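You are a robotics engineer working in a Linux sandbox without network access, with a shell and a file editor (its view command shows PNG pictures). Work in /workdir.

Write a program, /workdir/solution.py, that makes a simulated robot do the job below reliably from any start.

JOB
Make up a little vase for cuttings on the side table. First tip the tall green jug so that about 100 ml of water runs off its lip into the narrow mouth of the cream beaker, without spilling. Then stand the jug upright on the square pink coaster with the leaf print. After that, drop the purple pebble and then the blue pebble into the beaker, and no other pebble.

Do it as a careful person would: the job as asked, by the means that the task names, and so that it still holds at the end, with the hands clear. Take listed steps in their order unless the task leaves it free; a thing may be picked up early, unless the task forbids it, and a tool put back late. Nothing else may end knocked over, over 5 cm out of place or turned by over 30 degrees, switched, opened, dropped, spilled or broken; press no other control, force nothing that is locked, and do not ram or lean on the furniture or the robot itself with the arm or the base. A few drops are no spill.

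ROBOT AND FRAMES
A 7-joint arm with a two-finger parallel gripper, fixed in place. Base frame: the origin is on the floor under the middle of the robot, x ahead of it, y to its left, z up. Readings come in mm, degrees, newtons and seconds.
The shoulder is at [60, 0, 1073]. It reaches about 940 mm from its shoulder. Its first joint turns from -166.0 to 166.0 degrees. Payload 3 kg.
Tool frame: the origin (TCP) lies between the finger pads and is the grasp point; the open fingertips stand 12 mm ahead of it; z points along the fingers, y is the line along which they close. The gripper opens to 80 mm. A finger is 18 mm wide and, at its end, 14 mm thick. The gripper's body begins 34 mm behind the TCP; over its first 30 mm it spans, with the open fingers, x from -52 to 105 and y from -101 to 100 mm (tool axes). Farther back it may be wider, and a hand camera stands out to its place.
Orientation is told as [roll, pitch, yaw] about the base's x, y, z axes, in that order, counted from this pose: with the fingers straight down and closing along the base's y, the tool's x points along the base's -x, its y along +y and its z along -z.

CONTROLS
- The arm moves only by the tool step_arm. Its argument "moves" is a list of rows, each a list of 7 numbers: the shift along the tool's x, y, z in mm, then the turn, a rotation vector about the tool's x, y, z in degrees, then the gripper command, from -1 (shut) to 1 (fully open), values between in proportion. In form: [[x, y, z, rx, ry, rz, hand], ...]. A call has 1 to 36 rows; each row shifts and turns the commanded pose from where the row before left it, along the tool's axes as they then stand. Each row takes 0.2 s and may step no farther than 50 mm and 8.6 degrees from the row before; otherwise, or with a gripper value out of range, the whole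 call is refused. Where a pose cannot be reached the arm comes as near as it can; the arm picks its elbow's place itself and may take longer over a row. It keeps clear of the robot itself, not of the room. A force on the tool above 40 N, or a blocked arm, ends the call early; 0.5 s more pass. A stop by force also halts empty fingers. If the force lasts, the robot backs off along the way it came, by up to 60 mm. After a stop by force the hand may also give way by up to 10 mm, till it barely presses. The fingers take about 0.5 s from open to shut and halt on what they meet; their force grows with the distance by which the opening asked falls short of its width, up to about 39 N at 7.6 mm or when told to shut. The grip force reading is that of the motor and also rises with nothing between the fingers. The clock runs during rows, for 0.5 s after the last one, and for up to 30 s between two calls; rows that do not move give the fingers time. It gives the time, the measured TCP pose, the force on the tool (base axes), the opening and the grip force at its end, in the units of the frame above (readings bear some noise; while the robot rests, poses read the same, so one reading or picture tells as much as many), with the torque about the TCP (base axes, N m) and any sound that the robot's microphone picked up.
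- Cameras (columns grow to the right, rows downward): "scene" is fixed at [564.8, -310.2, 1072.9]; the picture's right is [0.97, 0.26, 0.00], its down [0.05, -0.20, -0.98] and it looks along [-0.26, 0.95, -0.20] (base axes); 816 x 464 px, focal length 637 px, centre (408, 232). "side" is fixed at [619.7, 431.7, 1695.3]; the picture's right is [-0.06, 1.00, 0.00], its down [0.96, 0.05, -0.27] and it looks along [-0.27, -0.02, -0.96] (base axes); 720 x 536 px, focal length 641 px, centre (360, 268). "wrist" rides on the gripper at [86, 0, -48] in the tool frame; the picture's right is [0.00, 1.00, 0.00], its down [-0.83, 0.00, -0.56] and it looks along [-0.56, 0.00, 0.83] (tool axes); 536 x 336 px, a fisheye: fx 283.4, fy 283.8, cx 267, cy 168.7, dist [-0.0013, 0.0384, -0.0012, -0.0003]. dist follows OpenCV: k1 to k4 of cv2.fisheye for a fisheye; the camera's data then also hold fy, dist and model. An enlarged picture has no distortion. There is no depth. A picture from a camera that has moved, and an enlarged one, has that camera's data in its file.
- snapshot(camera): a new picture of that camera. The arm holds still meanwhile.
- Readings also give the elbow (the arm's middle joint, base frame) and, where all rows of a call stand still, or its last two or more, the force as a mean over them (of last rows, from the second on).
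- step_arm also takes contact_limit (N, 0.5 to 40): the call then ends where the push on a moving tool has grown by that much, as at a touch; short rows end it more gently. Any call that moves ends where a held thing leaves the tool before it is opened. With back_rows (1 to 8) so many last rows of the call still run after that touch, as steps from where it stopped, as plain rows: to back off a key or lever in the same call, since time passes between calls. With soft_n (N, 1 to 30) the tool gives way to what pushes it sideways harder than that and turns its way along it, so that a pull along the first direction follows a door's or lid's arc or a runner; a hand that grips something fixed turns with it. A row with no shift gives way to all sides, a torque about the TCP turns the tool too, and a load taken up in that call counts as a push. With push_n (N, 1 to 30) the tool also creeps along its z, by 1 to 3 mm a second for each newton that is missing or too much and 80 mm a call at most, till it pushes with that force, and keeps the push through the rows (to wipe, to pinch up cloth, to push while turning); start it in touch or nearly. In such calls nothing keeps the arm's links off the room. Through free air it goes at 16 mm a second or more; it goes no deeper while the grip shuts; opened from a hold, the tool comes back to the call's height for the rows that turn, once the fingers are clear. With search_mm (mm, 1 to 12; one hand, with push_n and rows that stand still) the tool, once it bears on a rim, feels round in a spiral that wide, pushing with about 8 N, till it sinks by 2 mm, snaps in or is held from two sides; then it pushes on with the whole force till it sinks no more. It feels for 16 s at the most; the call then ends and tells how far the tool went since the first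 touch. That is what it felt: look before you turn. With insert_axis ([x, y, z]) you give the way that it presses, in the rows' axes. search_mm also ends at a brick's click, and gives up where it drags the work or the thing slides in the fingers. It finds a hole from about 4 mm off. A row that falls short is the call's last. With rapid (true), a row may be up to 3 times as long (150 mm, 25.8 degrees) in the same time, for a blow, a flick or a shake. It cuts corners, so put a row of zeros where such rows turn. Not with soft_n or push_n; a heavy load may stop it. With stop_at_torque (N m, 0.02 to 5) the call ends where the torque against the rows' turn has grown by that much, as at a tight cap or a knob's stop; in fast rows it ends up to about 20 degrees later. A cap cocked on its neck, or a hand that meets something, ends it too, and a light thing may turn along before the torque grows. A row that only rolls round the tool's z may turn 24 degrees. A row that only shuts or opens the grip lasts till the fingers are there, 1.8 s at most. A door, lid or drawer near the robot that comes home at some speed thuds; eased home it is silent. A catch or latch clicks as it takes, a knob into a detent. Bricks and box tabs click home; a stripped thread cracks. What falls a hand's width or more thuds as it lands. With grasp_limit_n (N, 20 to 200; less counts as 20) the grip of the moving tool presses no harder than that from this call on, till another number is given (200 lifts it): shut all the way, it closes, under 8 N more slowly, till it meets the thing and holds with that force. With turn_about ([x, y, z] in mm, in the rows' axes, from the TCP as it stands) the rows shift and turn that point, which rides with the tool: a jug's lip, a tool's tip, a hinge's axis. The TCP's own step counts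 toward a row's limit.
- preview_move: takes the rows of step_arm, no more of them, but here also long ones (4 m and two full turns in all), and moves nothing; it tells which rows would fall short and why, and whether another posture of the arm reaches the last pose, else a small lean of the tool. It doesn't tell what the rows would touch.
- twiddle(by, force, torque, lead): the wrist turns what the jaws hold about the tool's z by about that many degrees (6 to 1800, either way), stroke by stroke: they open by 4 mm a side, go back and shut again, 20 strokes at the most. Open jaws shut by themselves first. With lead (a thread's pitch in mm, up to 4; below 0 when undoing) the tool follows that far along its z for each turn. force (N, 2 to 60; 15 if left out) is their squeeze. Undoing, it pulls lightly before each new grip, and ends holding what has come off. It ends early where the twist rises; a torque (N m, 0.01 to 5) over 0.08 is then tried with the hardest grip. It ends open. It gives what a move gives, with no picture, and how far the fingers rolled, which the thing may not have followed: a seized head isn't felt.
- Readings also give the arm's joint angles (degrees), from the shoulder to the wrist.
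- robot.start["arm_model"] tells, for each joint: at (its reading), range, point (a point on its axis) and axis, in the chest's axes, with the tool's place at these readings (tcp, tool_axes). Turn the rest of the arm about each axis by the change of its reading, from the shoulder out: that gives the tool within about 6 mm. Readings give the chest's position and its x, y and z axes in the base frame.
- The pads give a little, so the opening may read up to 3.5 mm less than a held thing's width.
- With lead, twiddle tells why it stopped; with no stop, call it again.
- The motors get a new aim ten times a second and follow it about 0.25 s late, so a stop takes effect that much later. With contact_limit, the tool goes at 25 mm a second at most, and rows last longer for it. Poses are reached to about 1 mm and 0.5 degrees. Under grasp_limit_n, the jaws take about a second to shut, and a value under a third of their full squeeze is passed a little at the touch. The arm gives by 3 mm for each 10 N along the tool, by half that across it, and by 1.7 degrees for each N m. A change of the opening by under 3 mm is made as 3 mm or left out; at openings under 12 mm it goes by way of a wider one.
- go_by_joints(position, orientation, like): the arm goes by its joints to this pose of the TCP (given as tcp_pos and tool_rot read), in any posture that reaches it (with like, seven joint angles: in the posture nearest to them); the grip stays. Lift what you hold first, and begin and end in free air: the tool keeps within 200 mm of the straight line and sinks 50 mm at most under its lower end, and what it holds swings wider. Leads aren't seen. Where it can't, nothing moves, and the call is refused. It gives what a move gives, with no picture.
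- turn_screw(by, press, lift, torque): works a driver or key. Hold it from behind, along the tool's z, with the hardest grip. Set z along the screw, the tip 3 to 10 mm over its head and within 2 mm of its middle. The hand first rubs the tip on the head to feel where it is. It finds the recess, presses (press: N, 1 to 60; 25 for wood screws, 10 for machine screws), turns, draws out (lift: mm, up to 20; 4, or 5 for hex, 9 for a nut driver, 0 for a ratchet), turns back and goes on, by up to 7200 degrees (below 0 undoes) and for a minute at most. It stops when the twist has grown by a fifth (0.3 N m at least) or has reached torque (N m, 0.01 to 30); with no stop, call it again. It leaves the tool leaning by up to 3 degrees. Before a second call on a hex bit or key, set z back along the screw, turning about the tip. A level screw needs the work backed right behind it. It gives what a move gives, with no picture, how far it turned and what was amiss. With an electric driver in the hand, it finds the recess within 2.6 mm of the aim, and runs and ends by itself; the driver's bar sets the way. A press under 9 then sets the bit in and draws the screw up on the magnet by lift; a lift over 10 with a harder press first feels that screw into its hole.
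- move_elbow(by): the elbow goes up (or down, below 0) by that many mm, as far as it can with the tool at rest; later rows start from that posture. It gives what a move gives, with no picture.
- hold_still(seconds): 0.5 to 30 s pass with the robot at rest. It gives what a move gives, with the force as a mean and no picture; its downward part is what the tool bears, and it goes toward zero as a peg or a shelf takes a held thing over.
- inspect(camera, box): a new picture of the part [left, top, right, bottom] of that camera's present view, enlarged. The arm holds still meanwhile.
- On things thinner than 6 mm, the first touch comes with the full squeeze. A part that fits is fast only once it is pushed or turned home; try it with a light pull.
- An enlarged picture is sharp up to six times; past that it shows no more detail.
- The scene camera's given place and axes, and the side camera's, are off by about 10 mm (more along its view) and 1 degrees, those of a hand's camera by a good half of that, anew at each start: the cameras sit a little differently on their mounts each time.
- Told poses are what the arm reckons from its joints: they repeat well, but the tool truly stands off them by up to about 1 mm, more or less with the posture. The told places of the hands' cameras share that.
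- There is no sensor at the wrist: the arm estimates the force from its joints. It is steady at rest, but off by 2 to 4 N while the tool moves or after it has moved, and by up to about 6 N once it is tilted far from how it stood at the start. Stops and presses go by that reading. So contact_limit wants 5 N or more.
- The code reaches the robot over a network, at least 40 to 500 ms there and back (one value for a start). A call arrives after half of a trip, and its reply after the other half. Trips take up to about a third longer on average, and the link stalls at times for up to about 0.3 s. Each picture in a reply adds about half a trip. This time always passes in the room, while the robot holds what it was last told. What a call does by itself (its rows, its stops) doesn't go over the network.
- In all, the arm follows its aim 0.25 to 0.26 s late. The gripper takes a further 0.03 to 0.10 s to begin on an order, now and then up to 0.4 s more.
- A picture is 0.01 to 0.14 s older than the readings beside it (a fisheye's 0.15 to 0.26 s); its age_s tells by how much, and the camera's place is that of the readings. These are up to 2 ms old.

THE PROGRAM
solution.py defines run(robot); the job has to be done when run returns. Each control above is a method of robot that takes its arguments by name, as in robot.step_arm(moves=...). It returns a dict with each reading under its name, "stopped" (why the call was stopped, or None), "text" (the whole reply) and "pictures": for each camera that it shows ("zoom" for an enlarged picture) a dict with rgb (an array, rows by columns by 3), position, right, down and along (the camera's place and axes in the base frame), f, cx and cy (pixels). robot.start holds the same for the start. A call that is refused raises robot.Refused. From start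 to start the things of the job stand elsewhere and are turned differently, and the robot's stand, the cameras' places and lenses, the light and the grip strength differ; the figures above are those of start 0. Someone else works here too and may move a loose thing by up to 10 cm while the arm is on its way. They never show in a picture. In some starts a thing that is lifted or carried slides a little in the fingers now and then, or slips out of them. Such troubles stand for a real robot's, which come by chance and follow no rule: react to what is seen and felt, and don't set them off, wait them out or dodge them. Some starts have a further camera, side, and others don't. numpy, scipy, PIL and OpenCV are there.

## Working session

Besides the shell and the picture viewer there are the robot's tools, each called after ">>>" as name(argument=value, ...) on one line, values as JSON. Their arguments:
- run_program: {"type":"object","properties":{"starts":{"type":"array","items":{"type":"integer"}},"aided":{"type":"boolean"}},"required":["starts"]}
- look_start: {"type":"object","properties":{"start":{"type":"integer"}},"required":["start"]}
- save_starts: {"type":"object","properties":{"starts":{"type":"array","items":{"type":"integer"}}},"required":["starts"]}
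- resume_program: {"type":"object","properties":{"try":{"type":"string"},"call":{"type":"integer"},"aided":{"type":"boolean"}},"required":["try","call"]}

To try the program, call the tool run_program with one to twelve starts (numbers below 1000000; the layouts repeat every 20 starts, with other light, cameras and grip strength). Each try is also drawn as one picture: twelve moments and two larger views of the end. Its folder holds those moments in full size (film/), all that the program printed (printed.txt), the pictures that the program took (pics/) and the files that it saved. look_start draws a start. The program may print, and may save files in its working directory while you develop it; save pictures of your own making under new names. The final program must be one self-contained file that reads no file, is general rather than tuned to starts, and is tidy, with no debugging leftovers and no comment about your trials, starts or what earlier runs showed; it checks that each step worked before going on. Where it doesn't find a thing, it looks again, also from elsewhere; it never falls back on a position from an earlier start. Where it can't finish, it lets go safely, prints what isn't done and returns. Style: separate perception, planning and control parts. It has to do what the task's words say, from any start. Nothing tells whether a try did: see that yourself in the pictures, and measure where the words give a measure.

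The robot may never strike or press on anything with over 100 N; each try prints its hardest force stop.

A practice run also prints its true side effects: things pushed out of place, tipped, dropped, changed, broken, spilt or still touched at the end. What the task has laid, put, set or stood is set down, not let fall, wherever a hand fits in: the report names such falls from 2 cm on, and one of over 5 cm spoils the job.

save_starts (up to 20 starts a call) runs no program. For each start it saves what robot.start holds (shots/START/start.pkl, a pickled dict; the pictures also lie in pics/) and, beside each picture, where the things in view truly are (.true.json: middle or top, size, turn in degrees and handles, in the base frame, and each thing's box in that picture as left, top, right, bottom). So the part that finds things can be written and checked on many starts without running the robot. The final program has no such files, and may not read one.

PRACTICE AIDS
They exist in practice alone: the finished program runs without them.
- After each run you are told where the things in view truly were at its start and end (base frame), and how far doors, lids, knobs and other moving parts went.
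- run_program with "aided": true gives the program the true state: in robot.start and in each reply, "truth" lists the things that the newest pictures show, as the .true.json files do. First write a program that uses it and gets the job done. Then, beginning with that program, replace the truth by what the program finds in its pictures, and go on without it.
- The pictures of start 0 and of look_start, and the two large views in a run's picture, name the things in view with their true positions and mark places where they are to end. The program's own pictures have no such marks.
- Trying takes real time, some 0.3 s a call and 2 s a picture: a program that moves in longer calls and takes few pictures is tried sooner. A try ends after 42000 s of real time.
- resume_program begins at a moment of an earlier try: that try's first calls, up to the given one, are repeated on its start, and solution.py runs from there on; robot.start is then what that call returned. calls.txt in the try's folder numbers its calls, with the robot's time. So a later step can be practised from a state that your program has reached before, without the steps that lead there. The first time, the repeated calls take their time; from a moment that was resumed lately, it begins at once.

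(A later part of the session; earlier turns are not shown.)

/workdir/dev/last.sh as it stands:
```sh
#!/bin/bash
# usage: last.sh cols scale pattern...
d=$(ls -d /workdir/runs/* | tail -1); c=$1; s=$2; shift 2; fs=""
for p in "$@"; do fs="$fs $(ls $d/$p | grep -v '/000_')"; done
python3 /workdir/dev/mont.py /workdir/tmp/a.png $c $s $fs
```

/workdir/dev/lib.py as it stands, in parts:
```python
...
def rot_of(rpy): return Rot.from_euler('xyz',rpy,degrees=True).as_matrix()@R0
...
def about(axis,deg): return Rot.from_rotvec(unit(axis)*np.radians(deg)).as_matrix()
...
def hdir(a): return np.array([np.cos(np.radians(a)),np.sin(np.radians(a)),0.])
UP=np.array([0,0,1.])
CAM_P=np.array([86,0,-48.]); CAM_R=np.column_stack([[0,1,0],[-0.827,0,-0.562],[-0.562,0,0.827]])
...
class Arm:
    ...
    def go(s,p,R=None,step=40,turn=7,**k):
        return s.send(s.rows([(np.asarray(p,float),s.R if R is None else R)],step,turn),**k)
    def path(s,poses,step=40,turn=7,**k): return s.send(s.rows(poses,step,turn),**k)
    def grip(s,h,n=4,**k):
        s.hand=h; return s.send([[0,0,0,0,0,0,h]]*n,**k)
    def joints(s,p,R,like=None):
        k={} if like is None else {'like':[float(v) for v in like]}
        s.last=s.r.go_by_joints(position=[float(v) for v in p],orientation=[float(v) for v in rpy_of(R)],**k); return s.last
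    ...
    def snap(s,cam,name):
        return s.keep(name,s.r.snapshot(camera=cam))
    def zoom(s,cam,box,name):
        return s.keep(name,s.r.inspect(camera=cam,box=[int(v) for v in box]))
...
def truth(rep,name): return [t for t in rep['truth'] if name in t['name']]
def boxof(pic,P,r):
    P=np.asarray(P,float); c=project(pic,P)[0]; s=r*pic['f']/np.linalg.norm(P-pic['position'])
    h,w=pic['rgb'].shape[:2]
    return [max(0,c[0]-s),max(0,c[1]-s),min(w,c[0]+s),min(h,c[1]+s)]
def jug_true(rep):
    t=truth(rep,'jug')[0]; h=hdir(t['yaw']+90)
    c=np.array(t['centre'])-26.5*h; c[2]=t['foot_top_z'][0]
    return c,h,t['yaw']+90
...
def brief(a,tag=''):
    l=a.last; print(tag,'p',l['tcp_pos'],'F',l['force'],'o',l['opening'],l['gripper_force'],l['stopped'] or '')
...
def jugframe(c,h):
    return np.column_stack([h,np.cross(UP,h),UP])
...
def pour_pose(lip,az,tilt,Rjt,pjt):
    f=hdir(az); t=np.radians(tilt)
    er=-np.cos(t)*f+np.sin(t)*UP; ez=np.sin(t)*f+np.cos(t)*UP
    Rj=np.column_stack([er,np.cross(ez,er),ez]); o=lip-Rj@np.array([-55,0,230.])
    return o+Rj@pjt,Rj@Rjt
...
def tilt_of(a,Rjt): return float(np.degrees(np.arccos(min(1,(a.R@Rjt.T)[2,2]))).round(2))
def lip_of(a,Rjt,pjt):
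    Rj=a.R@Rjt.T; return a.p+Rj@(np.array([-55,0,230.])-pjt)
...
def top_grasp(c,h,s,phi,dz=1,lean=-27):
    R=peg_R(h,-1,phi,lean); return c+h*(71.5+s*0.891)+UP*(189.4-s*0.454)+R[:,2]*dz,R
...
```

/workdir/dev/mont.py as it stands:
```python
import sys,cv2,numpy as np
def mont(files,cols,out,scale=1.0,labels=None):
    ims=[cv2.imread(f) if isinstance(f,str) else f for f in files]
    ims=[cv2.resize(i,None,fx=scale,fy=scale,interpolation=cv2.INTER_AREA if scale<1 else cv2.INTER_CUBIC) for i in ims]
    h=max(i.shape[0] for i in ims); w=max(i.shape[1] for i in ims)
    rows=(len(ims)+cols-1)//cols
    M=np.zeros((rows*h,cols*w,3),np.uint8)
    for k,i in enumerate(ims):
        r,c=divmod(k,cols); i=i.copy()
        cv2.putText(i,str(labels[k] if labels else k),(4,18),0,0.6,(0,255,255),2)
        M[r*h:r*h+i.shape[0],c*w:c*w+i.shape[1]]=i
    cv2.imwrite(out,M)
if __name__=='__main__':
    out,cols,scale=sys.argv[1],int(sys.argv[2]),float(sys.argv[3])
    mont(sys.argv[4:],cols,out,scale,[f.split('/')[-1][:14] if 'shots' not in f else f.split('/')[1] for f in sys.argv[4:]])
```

```bash
cd /workdir; cat runs/016_start15/printed.txt | cut -c1-200
```

```text
above t 5.2 p [528.2, 285.6, 979.7] r [-0.2, 0.3, 45.2] F [-2.0, 0.7, -1.7] T [-0.27, -0.3, 0.01] o 39.9 0.0 q [43.4, 6.6, -12.2, 124.6, 1.5, 49.1, -14.9] stop None
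spread p [527.6, 287.4, 910.4] F [-3.0, -0.9, 9.4] o 63.8 0.1 
spread [('el jug', [509.0, 269.0, 805.0], 134.0, 0, [690.0, 920.0])]
turned p [529.1, 287.7, 911.7] F [1.4, 1.6, 9.0] o 65.4 0.0 
turned [('el jug', [540.0, 263.0, 805.0], -157.0, 0, [690.0, 921.0])]
back p [528.1, 287.8, 912.2] F [-2.1, -0.2, 15.0] o 66.1 0.0 
back [('el jug', [509.0, 269.0, 805.0], 134.0, 0, [690.0, 920.0])]
out [('el jug', [509.0, 269.0, 805.0], 134.0, 0, [690.0, 920.0])]
-- 10 45 2.5 err [0.8 0.1 0.2]
grip nom 0.0 true 0 yaw 134.0 dc(r,n,z) [0. 0. 0.] o 12.2 21.0 Fz 3.0 
lift nom 0.41 true 3 yaw 135.0 dc(r,n,z) [ 3.1 -0.9 -1.6] o 12.5 21.3 Fz -6.9 
79 nom 78.72 true 70 yaw 134.0 dc(r,n,z) [-9.1  0.3  8.3] o 14.8 20.9 Fz -5.5 
-- 10 45 -2.5 err [-0.1  0.1 -0.7]
grip nom 0.0 true 0 yaw 135.0 dc(r,n,z) [ 0.7 -0.7 -0. ] o 11.8 21.3 Fz 1.6 
lift nom 0.19 true 2 yaw 136.0 dc(r,n,z) [ 2.9 -0.7 -1.6] o 12.2 20.8 Fz -6.3 
79 nom 78.96 true 76 yaw 135.0 dc(r,n,z) [-3.8 -0.5  3.2] o 12.9 20.9 Fz -5.0 
-- 10 53 0 err [0.  0.2 0.2]
grip nom 0.0 true 0 yaw 135.0 dc(r,n,z) [ 0.7  0.7 -0. ] o 12.2 20.8 Fz 2.2 
lift nom 0.43 true 3 yaw 135.0 dc(r,n,z) [ 4.2  1.1 -2.4] o 12.9 21.0 Fz -6.1 
79 nom 78.85 true 72 yaw 134.0 dc(r,n,z) [-6.1  0.4  6. ] o 14.1 21.1 Fz -7.2 
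-- 10 53 3 err [-0.6  0.5  0.9]
grip nom 0.0 true 0 yaw 135.0 dc(r,n,z) [0. 0. 0.] o 12.2 21.4 Fz 1.0 
lift nom 0.4 true 2 yaw 135.0 dc(r,n,z) [ 3.  -0.4 -1.5] o 12.5 20.9 Fz -5.6 
79 nom 78.67 true 70 yaw 134.0 dc(r,n,z) [-9.3 -0.5  7.8] o 14.8 21.1 Fz -6.4 
-- 10 37 0 err [ 0.2 -0.2 -0.4]
grip nom 0.0 true 0 yaw 135.0 dc(r,n,z) [-0.  0. -0.] o 11.8 20.8 Fz 3.2 
lift nom 0.57 true 3 yaw 135.0 dc(r,n,z) [ 2.8 -1.2 -2.3] o 12.5 21.4 Fz -5.9 
79 nom 78.69 true 72 yaw 136.0 dc(r,n,z) [-7.9  0.3  6.4] o 13.7 21.1 Fz -6.6 
-- 10 45 0 err [-0.4  0.4 -0.1]
grip nom 0.0 true 0 yaw 135.0 dc(r,n,z) [0. 0. 0.] o 12.2 21.5 Fz 1.2 
lift nom 0.63 true 3 yaw 135.0 dc(r,n,z) [ 3.8 -0.  -1.5] o 12.5 21.6 Fz -6.0 
79 nom 78.49 true 73 yaw 135.0 dc(r,n,z) [-6.   0.6  5. ] o 13.7 21.1 Fz -7.8 
-- 10 45 -1 err [-0.3  0.3 -0.1]
grip nom 0.0 true 0 yaw 136.0 dc(r,n,z) [0. 0. 0.] o 12.2 20.8 Fz 1.1 
lift nom 0.28 true 2 yaw 136.0 dc(r,n,z) [ 3.  -0.9 -1.1] o 12.2 20.7 Fz -5.8 
79 nom 78.64 true 75 yaw 136.0 dc(r,n,z) [-3.4  1.3  3.3] o 12.9 21.5 Fz -5.9 
```

```bash
cd /workdir
cat >> dev/lib.py <<'E'
def grab2(a,lift=100):
    from kin import Kin
    robot=a.r; K=Kin(robot.start)
    c,h,ha=jug_true(robot.start)
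    g,R=top_grasp(c,h,10,45,-2); z=R[:,2]
    a.hand=-0.15
    a.go(np.array([350,250,1120.]))
    q,e,m=K.ik(g-z*70+UP*150,R,[0,45,20,125,90,95,-100])
    a.joints(g-z*70+UP*150,R,q)
    a.go(g-z*70,R); a.snap('wrist','w_pre'); a.go(g,R,step=15)
    a.grip(-1,6); brief(a,'grip'); a.snap('wrist','w_grip')
    Rj=jugframe(c,h); Rjt=Rj.T@a.R; pjt=Rj.T@(a.p-c)
    a.go(a.p+UP*lift,step=12); a.snap('wrist','w_lift')
    return Rjt,pjt
def refit(a,Rjt,pjt,rep):
    t=truth(rep,'jug')[0]; Rj=a.R@Rjt.T; o=a.p-Rj@pjt; c=o+Rj@np.array([26.5,0,115])
    dc=Rj.T@(np.array(t['centre'])-c); d=np.degrees((dc[0]*-0.795+dc[2]*0.608)/88)
    M=about([0,1,0],d)
    return M.T@Rjt,pjt,d
E
cat > solution.py <<'E'
import sys,os
sys.path.insert(0,'/workdir/dev')
from lib import *
def run(robot):
    a=Arm(robot)
    b=np.array(truth(robot.start,'beaker')[0]['centre'],float); b[2]=775
    Rjt0,pjt=grab2(a,150); Rjt=Rjt0
    az=np.degrees(np.arctan2(b[1],b[0]-60))+10; f=hdir(az); side=np.cross(UP,f)
    P=lambda fw,sd,up,t: pour_pose(b+f*fw+side*sd+UP*up,az,t,Rjt,pjt)
    def look(name):
        a.path([P(45,-105,110,74)],step=15,turn=2)
        r=a.snap('wrist',name); pic=r['pictures']['wrist']
        a.zoom('wrist',boxof(pic,b-UP*15,62),name+'z'); return r
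    a.path([P(-120,0,290,0),P(-80,0,240,30),P(-30,0,170,60)],step=25,turn=4)
    r=look('l0'); Rjt,_,d=refit(a,Rjt0,pjt,r); print('yield',round(d,1),a.last['opening'])
    prev=78
    for k,t in enumerate((83,85,87,89)):
        a.path([P(-15,0,40,76),P(-15,0,12,78)],step=12,turn=1.5)
        a.path([P(-15,0,6,max(80,prev-2))],step=2,turn=0.6)
        a.path([P(-15,0,6,t)],turn=0.2); prev=t
        a.last=robot.hold_still(seconds=3)
        r=a.zoom('scene',boxof(robot.start['pictures']['scene'],b,110),'s%d'%k)
        print(t,tilt_of(a,Rjt),(lip_of(a,Rjt,pjt)-b+f*15).round(1),a.last['time_s'],truth(r,'jug')[0]['tilt'] if truth(r,'jug') else '')
        a.path([P(-15,0,12,79),P(-15,0,40,75)],step=8,turn=1.2)
        look('l%d'%(k+1))
E
```

```text
(no output)
```

>>> run_program(starts=[0,2,15], aided=true)

```text
start 0: the program ran to its end; ended at 109 s after 49 calls; force stops 0; side effects: enamel jug tipped; enamel jug is still touched; picture: runs/017_start0/film.png
truly, at the start (base frame, mm): enamel jug middle [512.0, 413.0, 805.0], turned 135.0 degrees; stoneware beaker middle [415.0, 521.0, 732.0], turned 84.0 degrees; printed coaster middle [647.0, 566.0, 692.0], turned -70.0 degrees; polished pebble middle [340.0, 421.0, 699.0], turned -94.0 degrees; polished pebble middle [286.0, 482.0, 699.0], turned 102.0 degrees
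truly, at the end (base frame, mm): enamel jug middle [476.0, 399.0, 932.0], turned 156.0 degrees; stoneware beaker middle [415.0, 521.0, 732.0], turned 83.0 degrees; printed coaster middle [647.0, 566.0, 692.0], turned -70.0 degrees; polished pebble middle [340.0, 421.0, 699.0], turned -94.0 degrees; polished pebble middle [286.0, 482.0, 699.0], turned 102.0 degrees; polished pebble middle [460.0, 672.0, 699.0], turned -135.0 degrees; side table middle [489.0, 517.0, 347.0], turned -135.0 degrees
grip p [474.4, 373.6, 874.9] F [0.2, 1.8, 2.7] o 12.0 39.0 
yield -2.7 12.0
83 82.84 [0.3 1.1 6.5] 38.6 80
85 85.08 [-0.3 -0.3  5.2] 58.5 82
87 87.32 [ 1.  -0.2  5.9] 79.8 84
89 88.99 [-0.3 -0.3  5.1] 101.8 86

start 2: the program ran to its end; ended at 110 s after 49 calls; force stops 0; side effects: enamel jug tipped; spilled 5 ml or g; enamel jug is still touched; something was spilt; picture: runs/017_start2/film.png
truly, at the start (base frame, mm): enamel jug middle [546.0, 364.0, 805.0], turned 135.0 degrees; stoneware beaker middle [451.0, 487.0, 732.0], turned 99.0 degrees; printed coaster middle [657.0, 520.0, 692.0], turned -28.0 degrees; polished pebble middle [386.0, 407.0, 699.0], turned -89.0 degrees; polished pebble middle [352.0, 460.0, 699.0], turned -138.0 degrees
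truly, at the end (base frame, mm): enamel jug middle [502.0, 359.0, 932.0], turned 152.0 degrees; stoneware beaker middle [451.0, 487.0, 732.0], turned 99.0 degrees; printed coaster middle [657.0, 520.0, 692.0], turned -28.0 degrees; polished pebble middle [386.0, 407.0, 699.0], turned -89.0 degrees; polished pebble middle [352.0, 460.0, 699.0], turned -138.0 degrees; polished pebble middle [494.0, 623.0, 699.0], turned -135.0 degrees; side table middle [522.0, 467.0, 347.0], turned -135.0 degrees
grip p [508.4, 323.7, 874.9] F [-0.5, -1.4, 3.5] o 11.9 38.8 
yield 0.3 11.9
83 83.11 [-0.4 -0.2  6.2] 37.9 83
85 85.06 [0.  0.4 6.1] 58.8 85
87 87.13 [ 1.5 -0.5  5.7] 80.1 87
89 88.91 [0.1 0.4 5.2] 102.3 89

start 15: the program ran to its end; ended at 110 s after 49 calls; force stops 0; side effects: enamel jug tipped; enamel jug is still touched; picture: runs/017_start15/film.png
truly, at the start (base frame, mm): enamel jug middle [509.0, 268.0, 805.0], turned 135.0 degrees; stoneware beaker middle [445.0, 385.0, 732.0], turned 125.0 degrees; printed coaster middle [656.0, 365.0, 692.0], turned -130.0 degrees; polished pebble middle [354.0, 344.0, 699.0], turned -15.0 degrees; polished pebble middle [301.0, 402.0, 699.0], turned -56.0 degrees; polished pebble middle [457.0, 527.0, 699.0], turned -135.0 degrees
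truly, at the end (base frame, mm): enamel jug middle [488.0, 260.0, 924.0], turned 146.0 degrees; stoneware beaker middle [445.0, 385.0, 732.0], turned 125.0 degrees; printed coaster middle [656.0, 365.0, 692.0], turned -130.0 degrees; polished pebble middle [354.0, 344.0, 699.0], turned -15.0 degrees; polished pebble middle [301.0, 402.0, 699.0], turned -56.0 degrees; polished pebble middle [457.0, 527.0, 699.0], turned -135.0 degrees; side table middle [485.0, 372.0, 347.0], turned -135.0 degrees
grip p [470.5, 227.3, 874.1] F [0.2, 0.6, 4.3] o 11.8 21.1 
yield 2.2 12.2
83 82.81 [-1.  -0.7  6.3] 37.7 79
85 85.25 [-0.5 -2.   5.7] 58.6 79
87 87.17 [-0.5 -0.3  6.3] 80.4 80
89 89.12 [0.1 0.4 6.4] 102.8 80
```

```bash
cd /workdir; ls runs/017_start0/pics; python3 dev/mont.py tmp/a.png 9 0.42 $(for s in 0 2 15; do ls runs/017_start$s/pics/*zoom.png; done)
```

```text
000_scene.json
000_scene.png
000_side.json
000_side.png
000_wrist.json
000_wrist.png
005_wrist.json
005_wrist.png
009_wrist.json
009_wrist.png
011_wrist.json
011_wrist.png
015_wrist.json
015_wrist.png
016_zoom.json
016_zoom.png
023_zoom.json
023_zoom.png
027_wrist.json
027_wrist.png
028_zoom.json
028_zoom.png
035_zoom.json
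035_zoom.png
039_wrist.json
039_wrist.png
040_zoom.json
040_zoom.png
047_zoom.json
047_zoom.png
051_wrist.json
051_wrist.png
052_zoom.json
052_zoom.png
059_zoom.json
059_zoom.png
063_wrist.json
063_wrist.png
064_zoom.json
064_zoom.png
```

View /workdir/tmp/a.png

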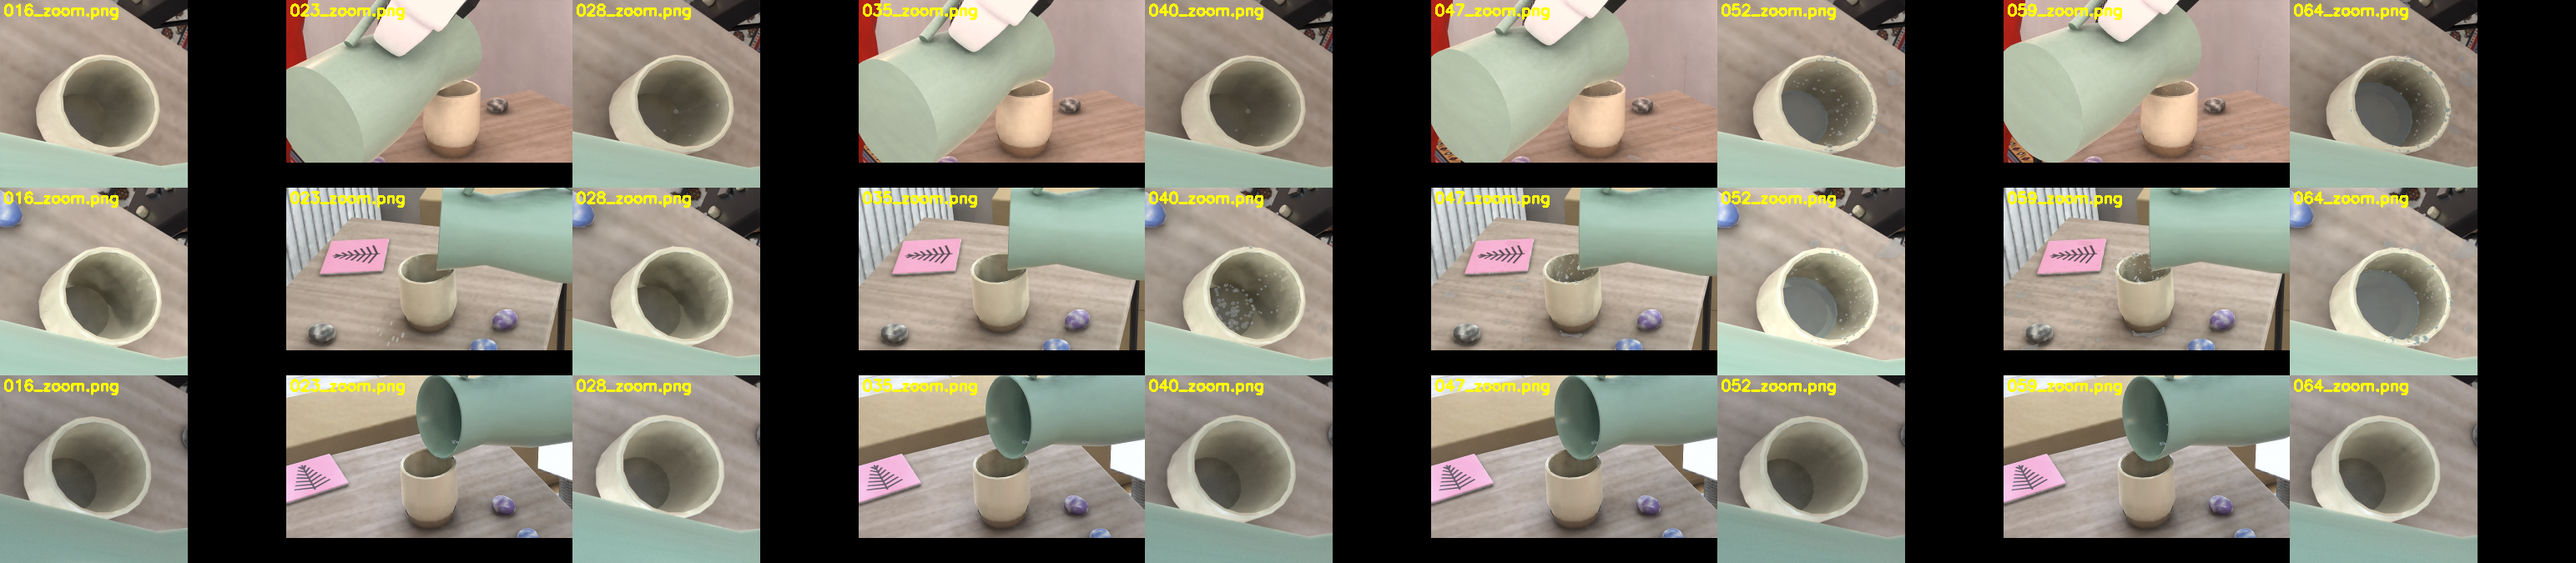

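```bash
cd /workdir
python3 dev/mont.py tmp/a.png 2 0.95 runs/017_start2/pics/0{23,35,47,59}_zoom.png; python3 dev/mont.py tmp/b.png 3 1.0 runs/017_start2/pics/0{40,52,64}_zoom.png runs/017_start0/pics/0{40,52,64}_zoom.png
```

```text
(no output)
```

View /workdir/tmp/a.png

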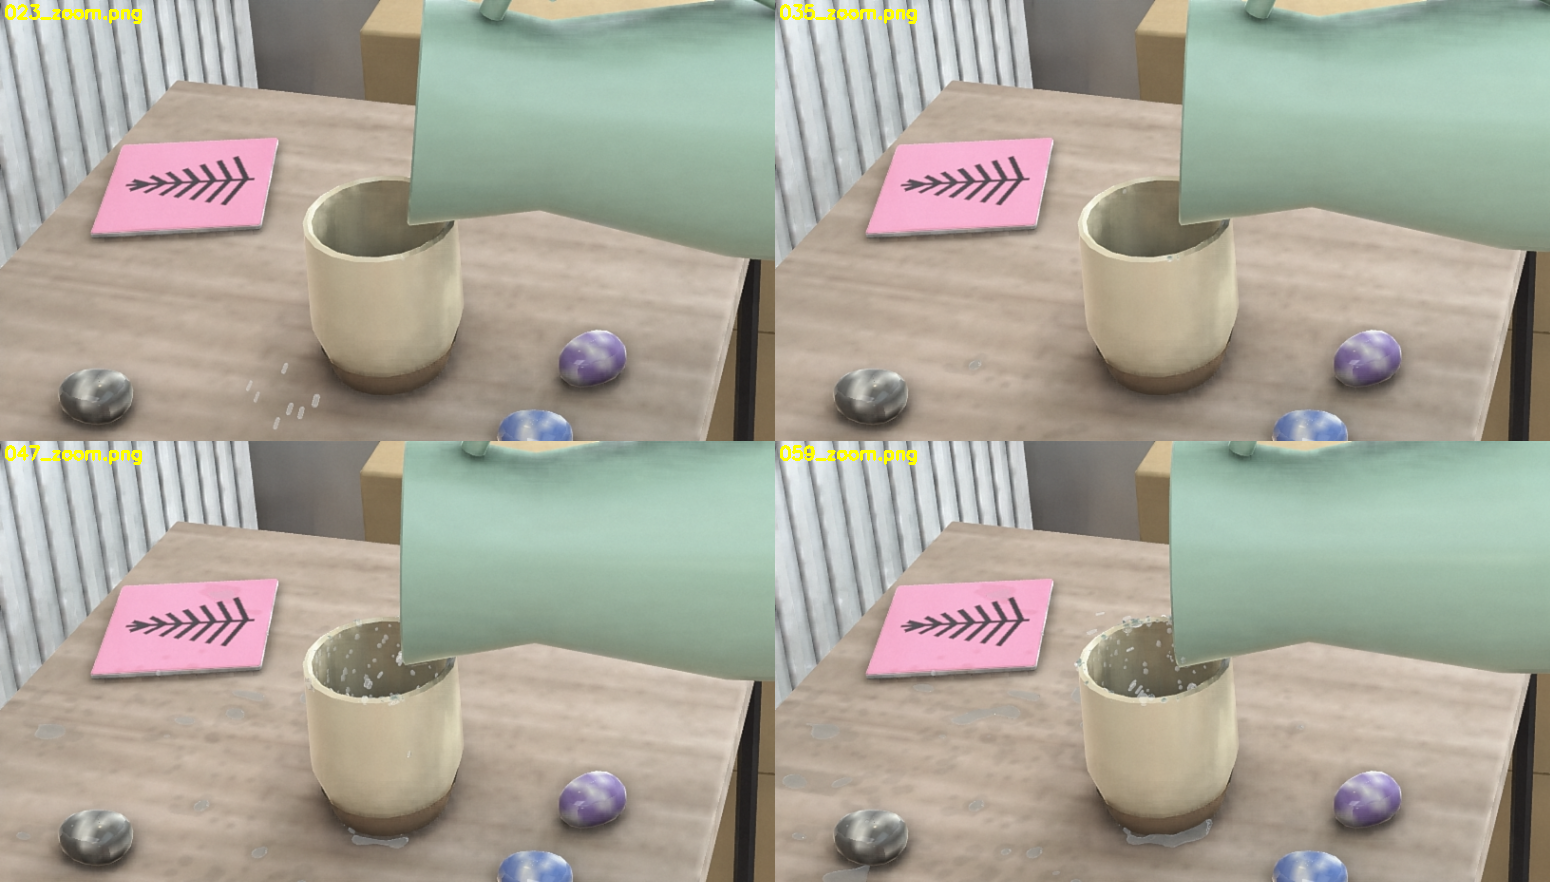

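View /workdir/tmp/b.png

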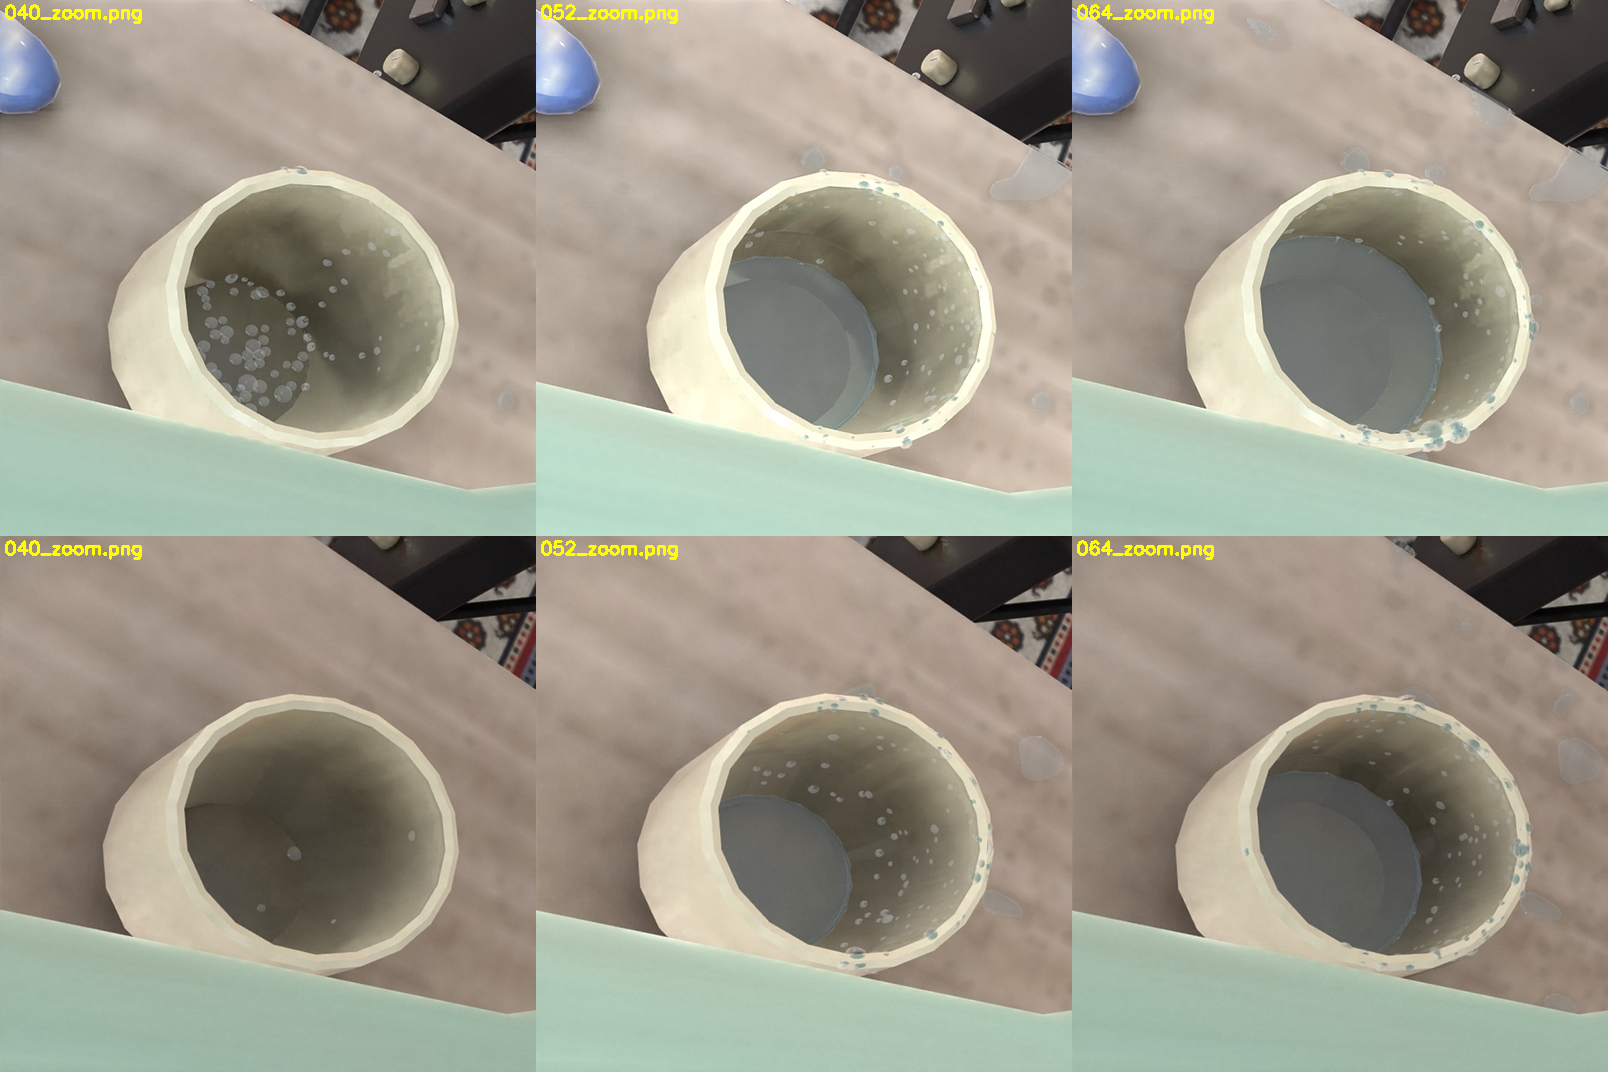

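```bash
cd /workdir; sed -n 12,22p runs/017_start2/calls.txt; cat >> dev/lib.py <<'E'
def resumed(folder):
    g=pickle.load(open('/workdir/runs/%s/w_grip.pkl'%folder,'rb')); st=pickle.load(open('/workdir/shots/%s/start.pkl'%folder.split('start')[1],'rb'))
    import json
    T=json.load(open('/workdir/shots/%s/pics/000_scene.true.json'%folder.split('start')[1]))['things']
    T2=json.load(open('/workdir/shots/%s/pics/000_side.true.json'%folder.split('start')[1]))['things']
    rep={'truth':T+T2}
    c,h,ha=jug_true(rep); Rj=jugframe(c,h)
    b=np.array(truth(rep,'beaker')[0]['centre'],float); b[2]=775
    return Rj.T@rot_of(g['tool_rot']),Rj.T@(np.array(g['tcp_pos'])-c),b,st
E
cat > solution.py <<'E'
import sys,os
sys.path.insert(0,'/workdir/dev')
from lib import *
def run(robot):
    a=Arm(robot); a.hand=-1
    Rjt,pjt,b,st=resumed('017_start2')
    az=np.degrees(np.arctan2(b[1],b[0]-60))+10; f=hdir(az); side=np.cross(UP,f)
    P=lambda fw,sd,up,t: pour_pose(b+f*fw+side*sd+UP*up,az,t,Rjt,pjt)
    box=boxof(st['pictures']['scene'],b+f*20,75)
    a.path([P(-20,0,40,76),P(-20,0,12,78),P(-20,0,5,80)],step=12,turn=1.5)
    a.path([P(-20,0,4,91)],turn=0.8); print(a.last['time_s'],tilt_of(a,Rjt))
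    for k in range(9):
        r=a.zoom('scene',box,'s%d'%k); print(r['time_s'],end=' ')
    a.path([P(-20,0,6,82),P(-20,0,12,79),P(-20,0,40,75)],step=10,turn=1.6)
    a.path([P(45,-105,110,74)],step=20,turn=2)
    r=a.snap('wrist','l'); a.zoom('wrist',boxof(r['pictures']['wrist'],b-UP*15,62),'lz'); print(r['time_s'])
E
```

```text
12 24.4 s snapshot
13 24.8 s inspect
14 28.6 s step_arm
15 30.1 s step_arm
16 34.1 s step_arm
17 37.9 s hold_still
18 38.2 s inspect
19 40.8 s step_arm
20 43.6 s step_arm
21 43.8 s snapshot
22 44.2 s inspect
```

>>> resume_program(try="runs/017_start2", call=13, aided=true)

```text
start 2: the program crashed; ended at 25 s after 0 calls; force stops 0; side effects: enamel jug tipped; enamel jug is still touched; picture: runs/018_start2/film.png
truly, at the start (base frame, mm): enamel jug middle [546.0, 364.0, 805.0], turned 135.0 degrees; stoneware beaker middle [451.0, 487.0, 732.0], turned 99.0 degrees; printed coaster middle [657.0, 520.0, 692.0], turned -28.0 degrees; polished pebble middle [386.0, 407.0, 699.0], turned -89.0 degrees; polished pebble middle [352.0, 460.0, 699.0], turned -138.0 degrees
truly, at the end (base frame, mm): enamel jug middle [502.0, 359.0, 932.0], turned 152.0 degrees; stoneware beaker middle [451.0, 487.0, 732.0], turned 99.0 degrees; printed coaster middle [657.0, 520.0, 692.0], turned -28.0 degrees; polished pebble middle [386.0, 407.0, 699.0], turned -89.0 degrees; polished pebble middle [352.0, 460.0, 699.0], turned -138.0 degrees; polished pebble middle [494.0, 623.0, 699.0], turned -135.0 degrees; side table middle [522.0, 467.0, 347.0], turned -135.0 degrees
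Traceback (most recent call last):
  File "solution.py", line 6, in run
    Rjt,pjt,b,st=resumed('017_start2')
                 ~~~~~~~^^^^^^^^^^^^^^
  File "/workdir/dev/lib.py", line 152, in resumed
    return Rj.T@rot_of(g['tool_rot']),Rj.T@(np.array(g['tcp_pos'])-c),b,st
                       ~^^^^^^^^^^^^
KeyError: 'tool_rot'
```

```bash
cd /workdir; dev/last.sh 4 0.6 'pics/*zoom.png'
```

```text
(no output)
```

View /workdir/tmp/a.png

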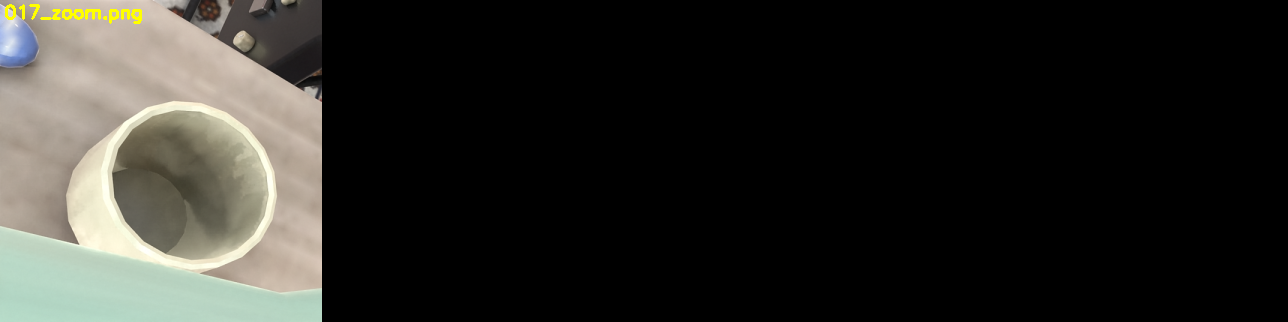

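```bash
cd /workdir
python3 - <<'E'
import pickle,numpy as np,sys
sys.path.insert(0,'dev')
from lib import *
st=pickle.load(open('shots/2/start.pkl','rb')); w=st['pictures']['wrist']; R=rot_of(st['tool_rot'])
print({k:v for k,v in w.items() if k!='rgb'})
print(R.T@(w['position']-np.array(st['tcp_pos'])), R.T@np.column_stack([w['right'],w['down'],w['along']]))
g=pickle.load(open('runs/017_start2/w_grip.pkl','rb')); print(g.keys())
for s in (0,5,15):
    st=pickle.load(open('shots/%d/start.pkl'%s,'rb')); w=st['pictures']['wrist']; R=rot_of(st['tool_rot'])
    print((R.T@(w['position']-np.array(st['tcp_pos']))).round(1), (R.T@w['along']).round(3),w['f'],w['cx'],w['cy'])
E
python3 - <<'E'
import re
s=open('/workdir/dev/lib.py').read()
s=s.replace("return Rj.T@rot_of(g['tool_rot']),Rj.T@(np.array(g['tcp_pos'])-c),b,st","p,R=tool_of(g['pictures']['wrist'])\n    return Rj.T@R,Rj.T@(p-c),b,st")
s+='''
def tool_of(w):
    R=Rot.from_matrix(np.column_stack([w['right'],w['down'],w['along']])@CAM_R.T).as_matrix()
    return np.array(w['position'])-R@CAM_P,R
'''
open('/workdir/dev/lib.py','w').write(s)
E
sed -i 's/a=Arm(robot); a.hand=-1/a=Arm(robot); a.hand=-1; a.last=robot.hold_still(seconds=0.5)/' solution.py
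```

```text
{'position': array([ 372.8,  167.1, 1059.9]), 'right': array([-1.2e-03,  1.0e+00, -6.0e-04]), 'down': array([0.8273, 0.0013, 0.5617]), 'along': array([ 5.617e-01,  2.000e-04, -8.273e-01]), 'f': 283.4, 'cx': 267.0, 'cy': 168.7, 'fy': 283.8, 'dist': array([-0.0013,  0.0384, -0.0012, -0.0003]), 'model': 'fisheye', 'age_s': 0.22}
[ 86.4  -0.9 -47.1] [[ 1.200e-03 -8.273e-01 -5.617e-01]
 [ 1.000e+00  1.300e-03  2.000e-04]
 [ 6.000e-04 -5.617e-01  8.273e-01]]
dict_keys(['stopped', 'text', 'taken', 'truth', 'pictures'])
[ 86.7   1.  -47.7] [-0.562 -0.     0.827] 283.4 267.0 168.7
[ 86.6   0.6 -47.7] [-0.563 -0.     0.827] 283.4 267.0 168.7
[ 85.5  -1.5 -47.4] [-0.563 -0.     0.826] 283.4 267.0 168.7
```

```bash
cd /workdir; sed -i "s/print(r\['time_s'\],end=' ')/print(r['text'][:0],end='')/; s/; print(r\['time_s'\])$//" solution.py; cat solution.py | tail -8; python3 -c "
import pickle;g=pickle.load(open('/workdir/runs/017_start2/w_grip.pkl','rb'));print(g['text'],g['taken'])"
```

```text
    box=boxof(st['pictures']['scene'],b+f*20,75)
    a.path([P(-20,0,40,76),P(-20,0,12,78),P(-20,0,5,80)],step=12,turn=1.5)
    a.path([P(-20,0,4,91)],turn=0.8); print(a.last['time_s'],tilt_of(a,Rjt))
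    for k in range(9):
        r=a.zoom('scene',box,'s%d'%k); print(r['text'][:0],end='')
    a.path([P(-20,0,6,82),P(-20,0,12,79),P(-20,0,40,75)],step=10,turn=1.6)
    a.path([P(45,-105,110,74)],step=20,turn=2)
    r=a.snap('wrist','l'); a.zoom('wrist',boxof(r['pictures']['wrist'],b-UP*15,62),'lz')
taken 
```

>>> resume_program(try="runs/017_start2", call=13, aided=true)

```text
start 2: the program ran to its end; ended at 43 s after 16 calls; force stops 0; side effects: enamel jug tipped; enamel jug is still touched; picture: runs/019_start2/film.png
truly, at the start (base frame, mm): enamel jug middle [546.0, 364.0, 805.0], turned 135.0 degrees; stoneware beaker middle [451.0, 487.0, 732.0], turned 99.0 degrees; printed coaster middle [657.0, 520.0, 692.0], turned -28.0 degrees; polished pebble middle [386.0, 407.0, 699.0], turned -89.0 degrees; polished pebble middle [352.0, 460.0, 699.0], turned -138.0 degrees
truly, at the end (base frame, mm): enamel jug middle [501.0, 358.0, 931.0], turned 151.0 degrees; stoneware beaker middle [451.0, 487.0, 732.0], turned 99.0 degrees; printed coaster middle [657.0, 520.0, 692.0], turned -28.0 degrees; polished pebble middle [386.0, 407.0, 699.0], turned -89.0 degrees; polished pebble middle [352.0, 460.0, 699.0], turned -138.0 degrees; polished pebble middle [494.0, 623.0, 699.0], turned -135.0 degrees; side table middle [522.0, 467.0, 347.0], turned -135.0 degrees
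33.9 90.82
```

```bash
cd /workdir; d=$(ls -d runs/* | tail -1); cat $d/calls.txt | tail -16 | tr '\n' ';'; python3 dev/mont.py tmp/a.png 4 0.6 $(ls $d/pics/*zoom.png | tail -10)
```

```text
14 26.1 s hold_still;15 30.3 s step_arm;16 33.9 s step_arm;17 34.1 s inspect;18 34.5 s inspect;19 34.9 s inspect;20 35.2 s inspect;21 35.6 s inspect;22 36.0 s inspect;23 36.3 s inspect;24 36.7 s inspect;25 37.0 s inspect;26 40.1 s step_arm;27 42.3 s step_arm;28 42.5 s snapshot;29 42.9 s inspect;
```

View /workdir/tmp/a.png

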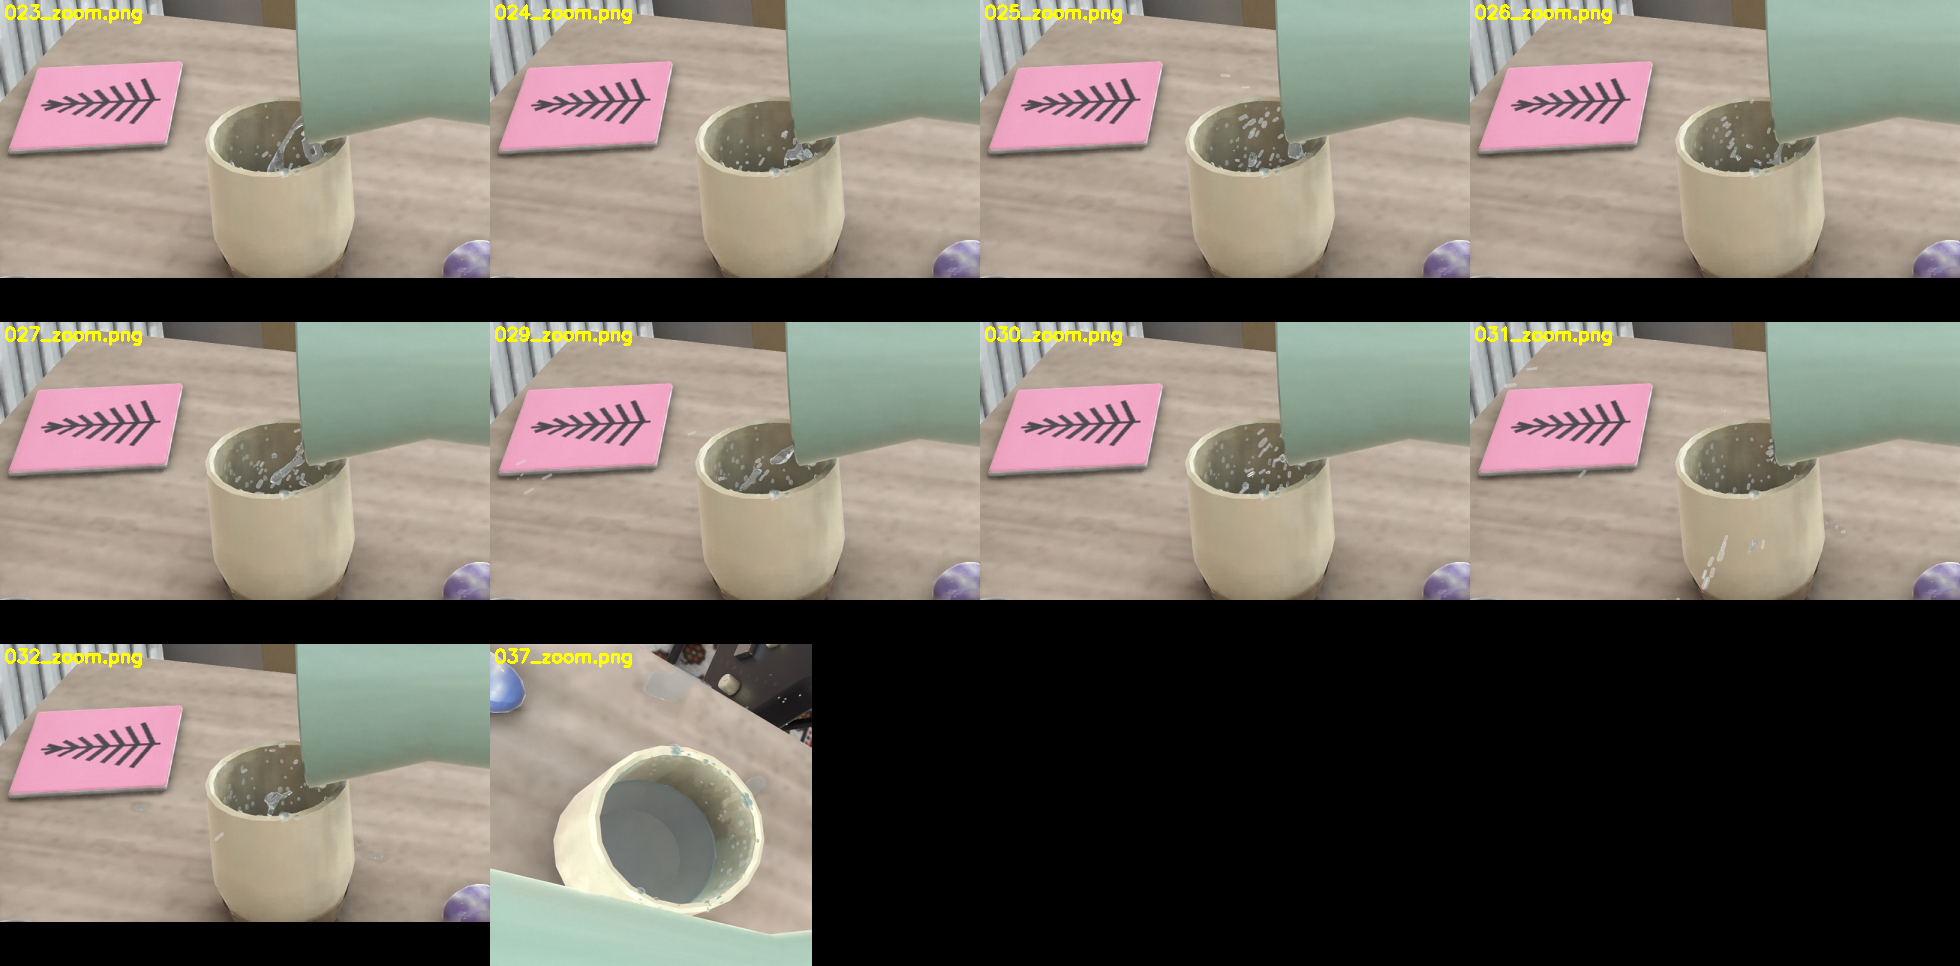

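```bash
cd /workdir
for d in 017_start0 017_start2 017_start15 019_start2; do echo $d; ls -l --time-style=+%T runs/$d/*.pkl runs/$d/film.png | awk '{print $6,$7}' | sed 's/runs.*\///' | sort | tr '\n' ' '; echo; done; nproc; uptime; ps aux --sort=-%cpu | head -5 | cut -c1-200
```

```text
017_start0
00:00:00 film.png 18:59:11 w_pre.pkl 18:59:22 w_grip.pkl 18:59:32 w_lift.pkl 19:00:21 l0.pkl 19:00:31 l0z.pkl 19:07:16 s0.pkl 19:08:59 l1.pkl 19:09:09 l1z.pkl 19:14:00 s1.pkl 19:15:23 l2.pkl 19:15:25 l2z.pkl 19:21:18 s2.pkl 19:22:59 l3.pkl 19:23:00 l3z.pkl 19:31:38 s3.pkl 19:33:36 l4.pkl 19:33:38 l4z.pkl 
017_start2
00:00:00 film.png 18:59:08 w_pre.pkl 18:59:19 w_grip.pkl 18:59:31 w_lift.pkl 19:00:17 l0.pkl 19:00:27 l0z.pkl 19:07:19 s0.pkl 19:09:06 l1.pkl 19:09:08 l1z.pkl 19:13:58 s1.pkl 19:15:29 l2.pkl 19:15:31 l2z.pkl 19:21:01 s2.pkl 19:22:56 l3.pkl 19:23:06 l3z.pkl 19:31:00 s3.pkl 19:33:02 l4.pkl 19:33:05 l4z.pkl 
017_start15
00:00:00 film.png 18:59:09 w_pre.pkl 18:59:20 w_grip.pkl 18:59:31 w_lift.pkl 19:00:10 l0.pkl 19:00:12 l0z.pkl 19:04:28 s0.pkl 19:05:15 l1.pkl 19:05:17 l1z.pkl 19:08:08 s1.pkl 19:08:50 l2.pkl 19:08:52 l2z.pkl 19:13:05 s2.pkl 19:13:46 l3.pkl 19:13:47 l3z.pkl 19:18:55 s3.pkl 19:19:50 l4.pkl 19:19:51 l4z.pkl 
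019_start2
00:00:00 film.png 19:52:35 s0.pkl 19:53:13 s1.pkl 19:53:59 s2.pkl 19:54:33 s3.pkl 19:55:11 s4.pkl 19:55:48 s5.pkl 19:56:26 s6.pkl 19:57:04 s7.pkl 19:57:41 s8.pkl 20:03:00 l.pkl 20:03:03 lz.pkl 
2
 20:08:33 up  6:16,  0 users,  load average: 0.09, 0.05, 0.01
USER       PID %CPU %MEM    VSZ   RSS TTY      STAT START   TIME COMMAND
agent     3520  7.6  0.0   5528  2716 ?        S    20:08   0:00 bash /dev/fd/3
root         1  0.2  0.3  64776 12816 ?        S<Ll 13:52   0:46 /process_api --firecracker-init --addr 0.0.0.0:2024 --max-ws-buffer-size 32768 --block-local-connections --log-vsock-port 5002 --contro
root      3365  0.1  0.0      0     0 ?        I    20:03   0:00 [kdamond.0]
```

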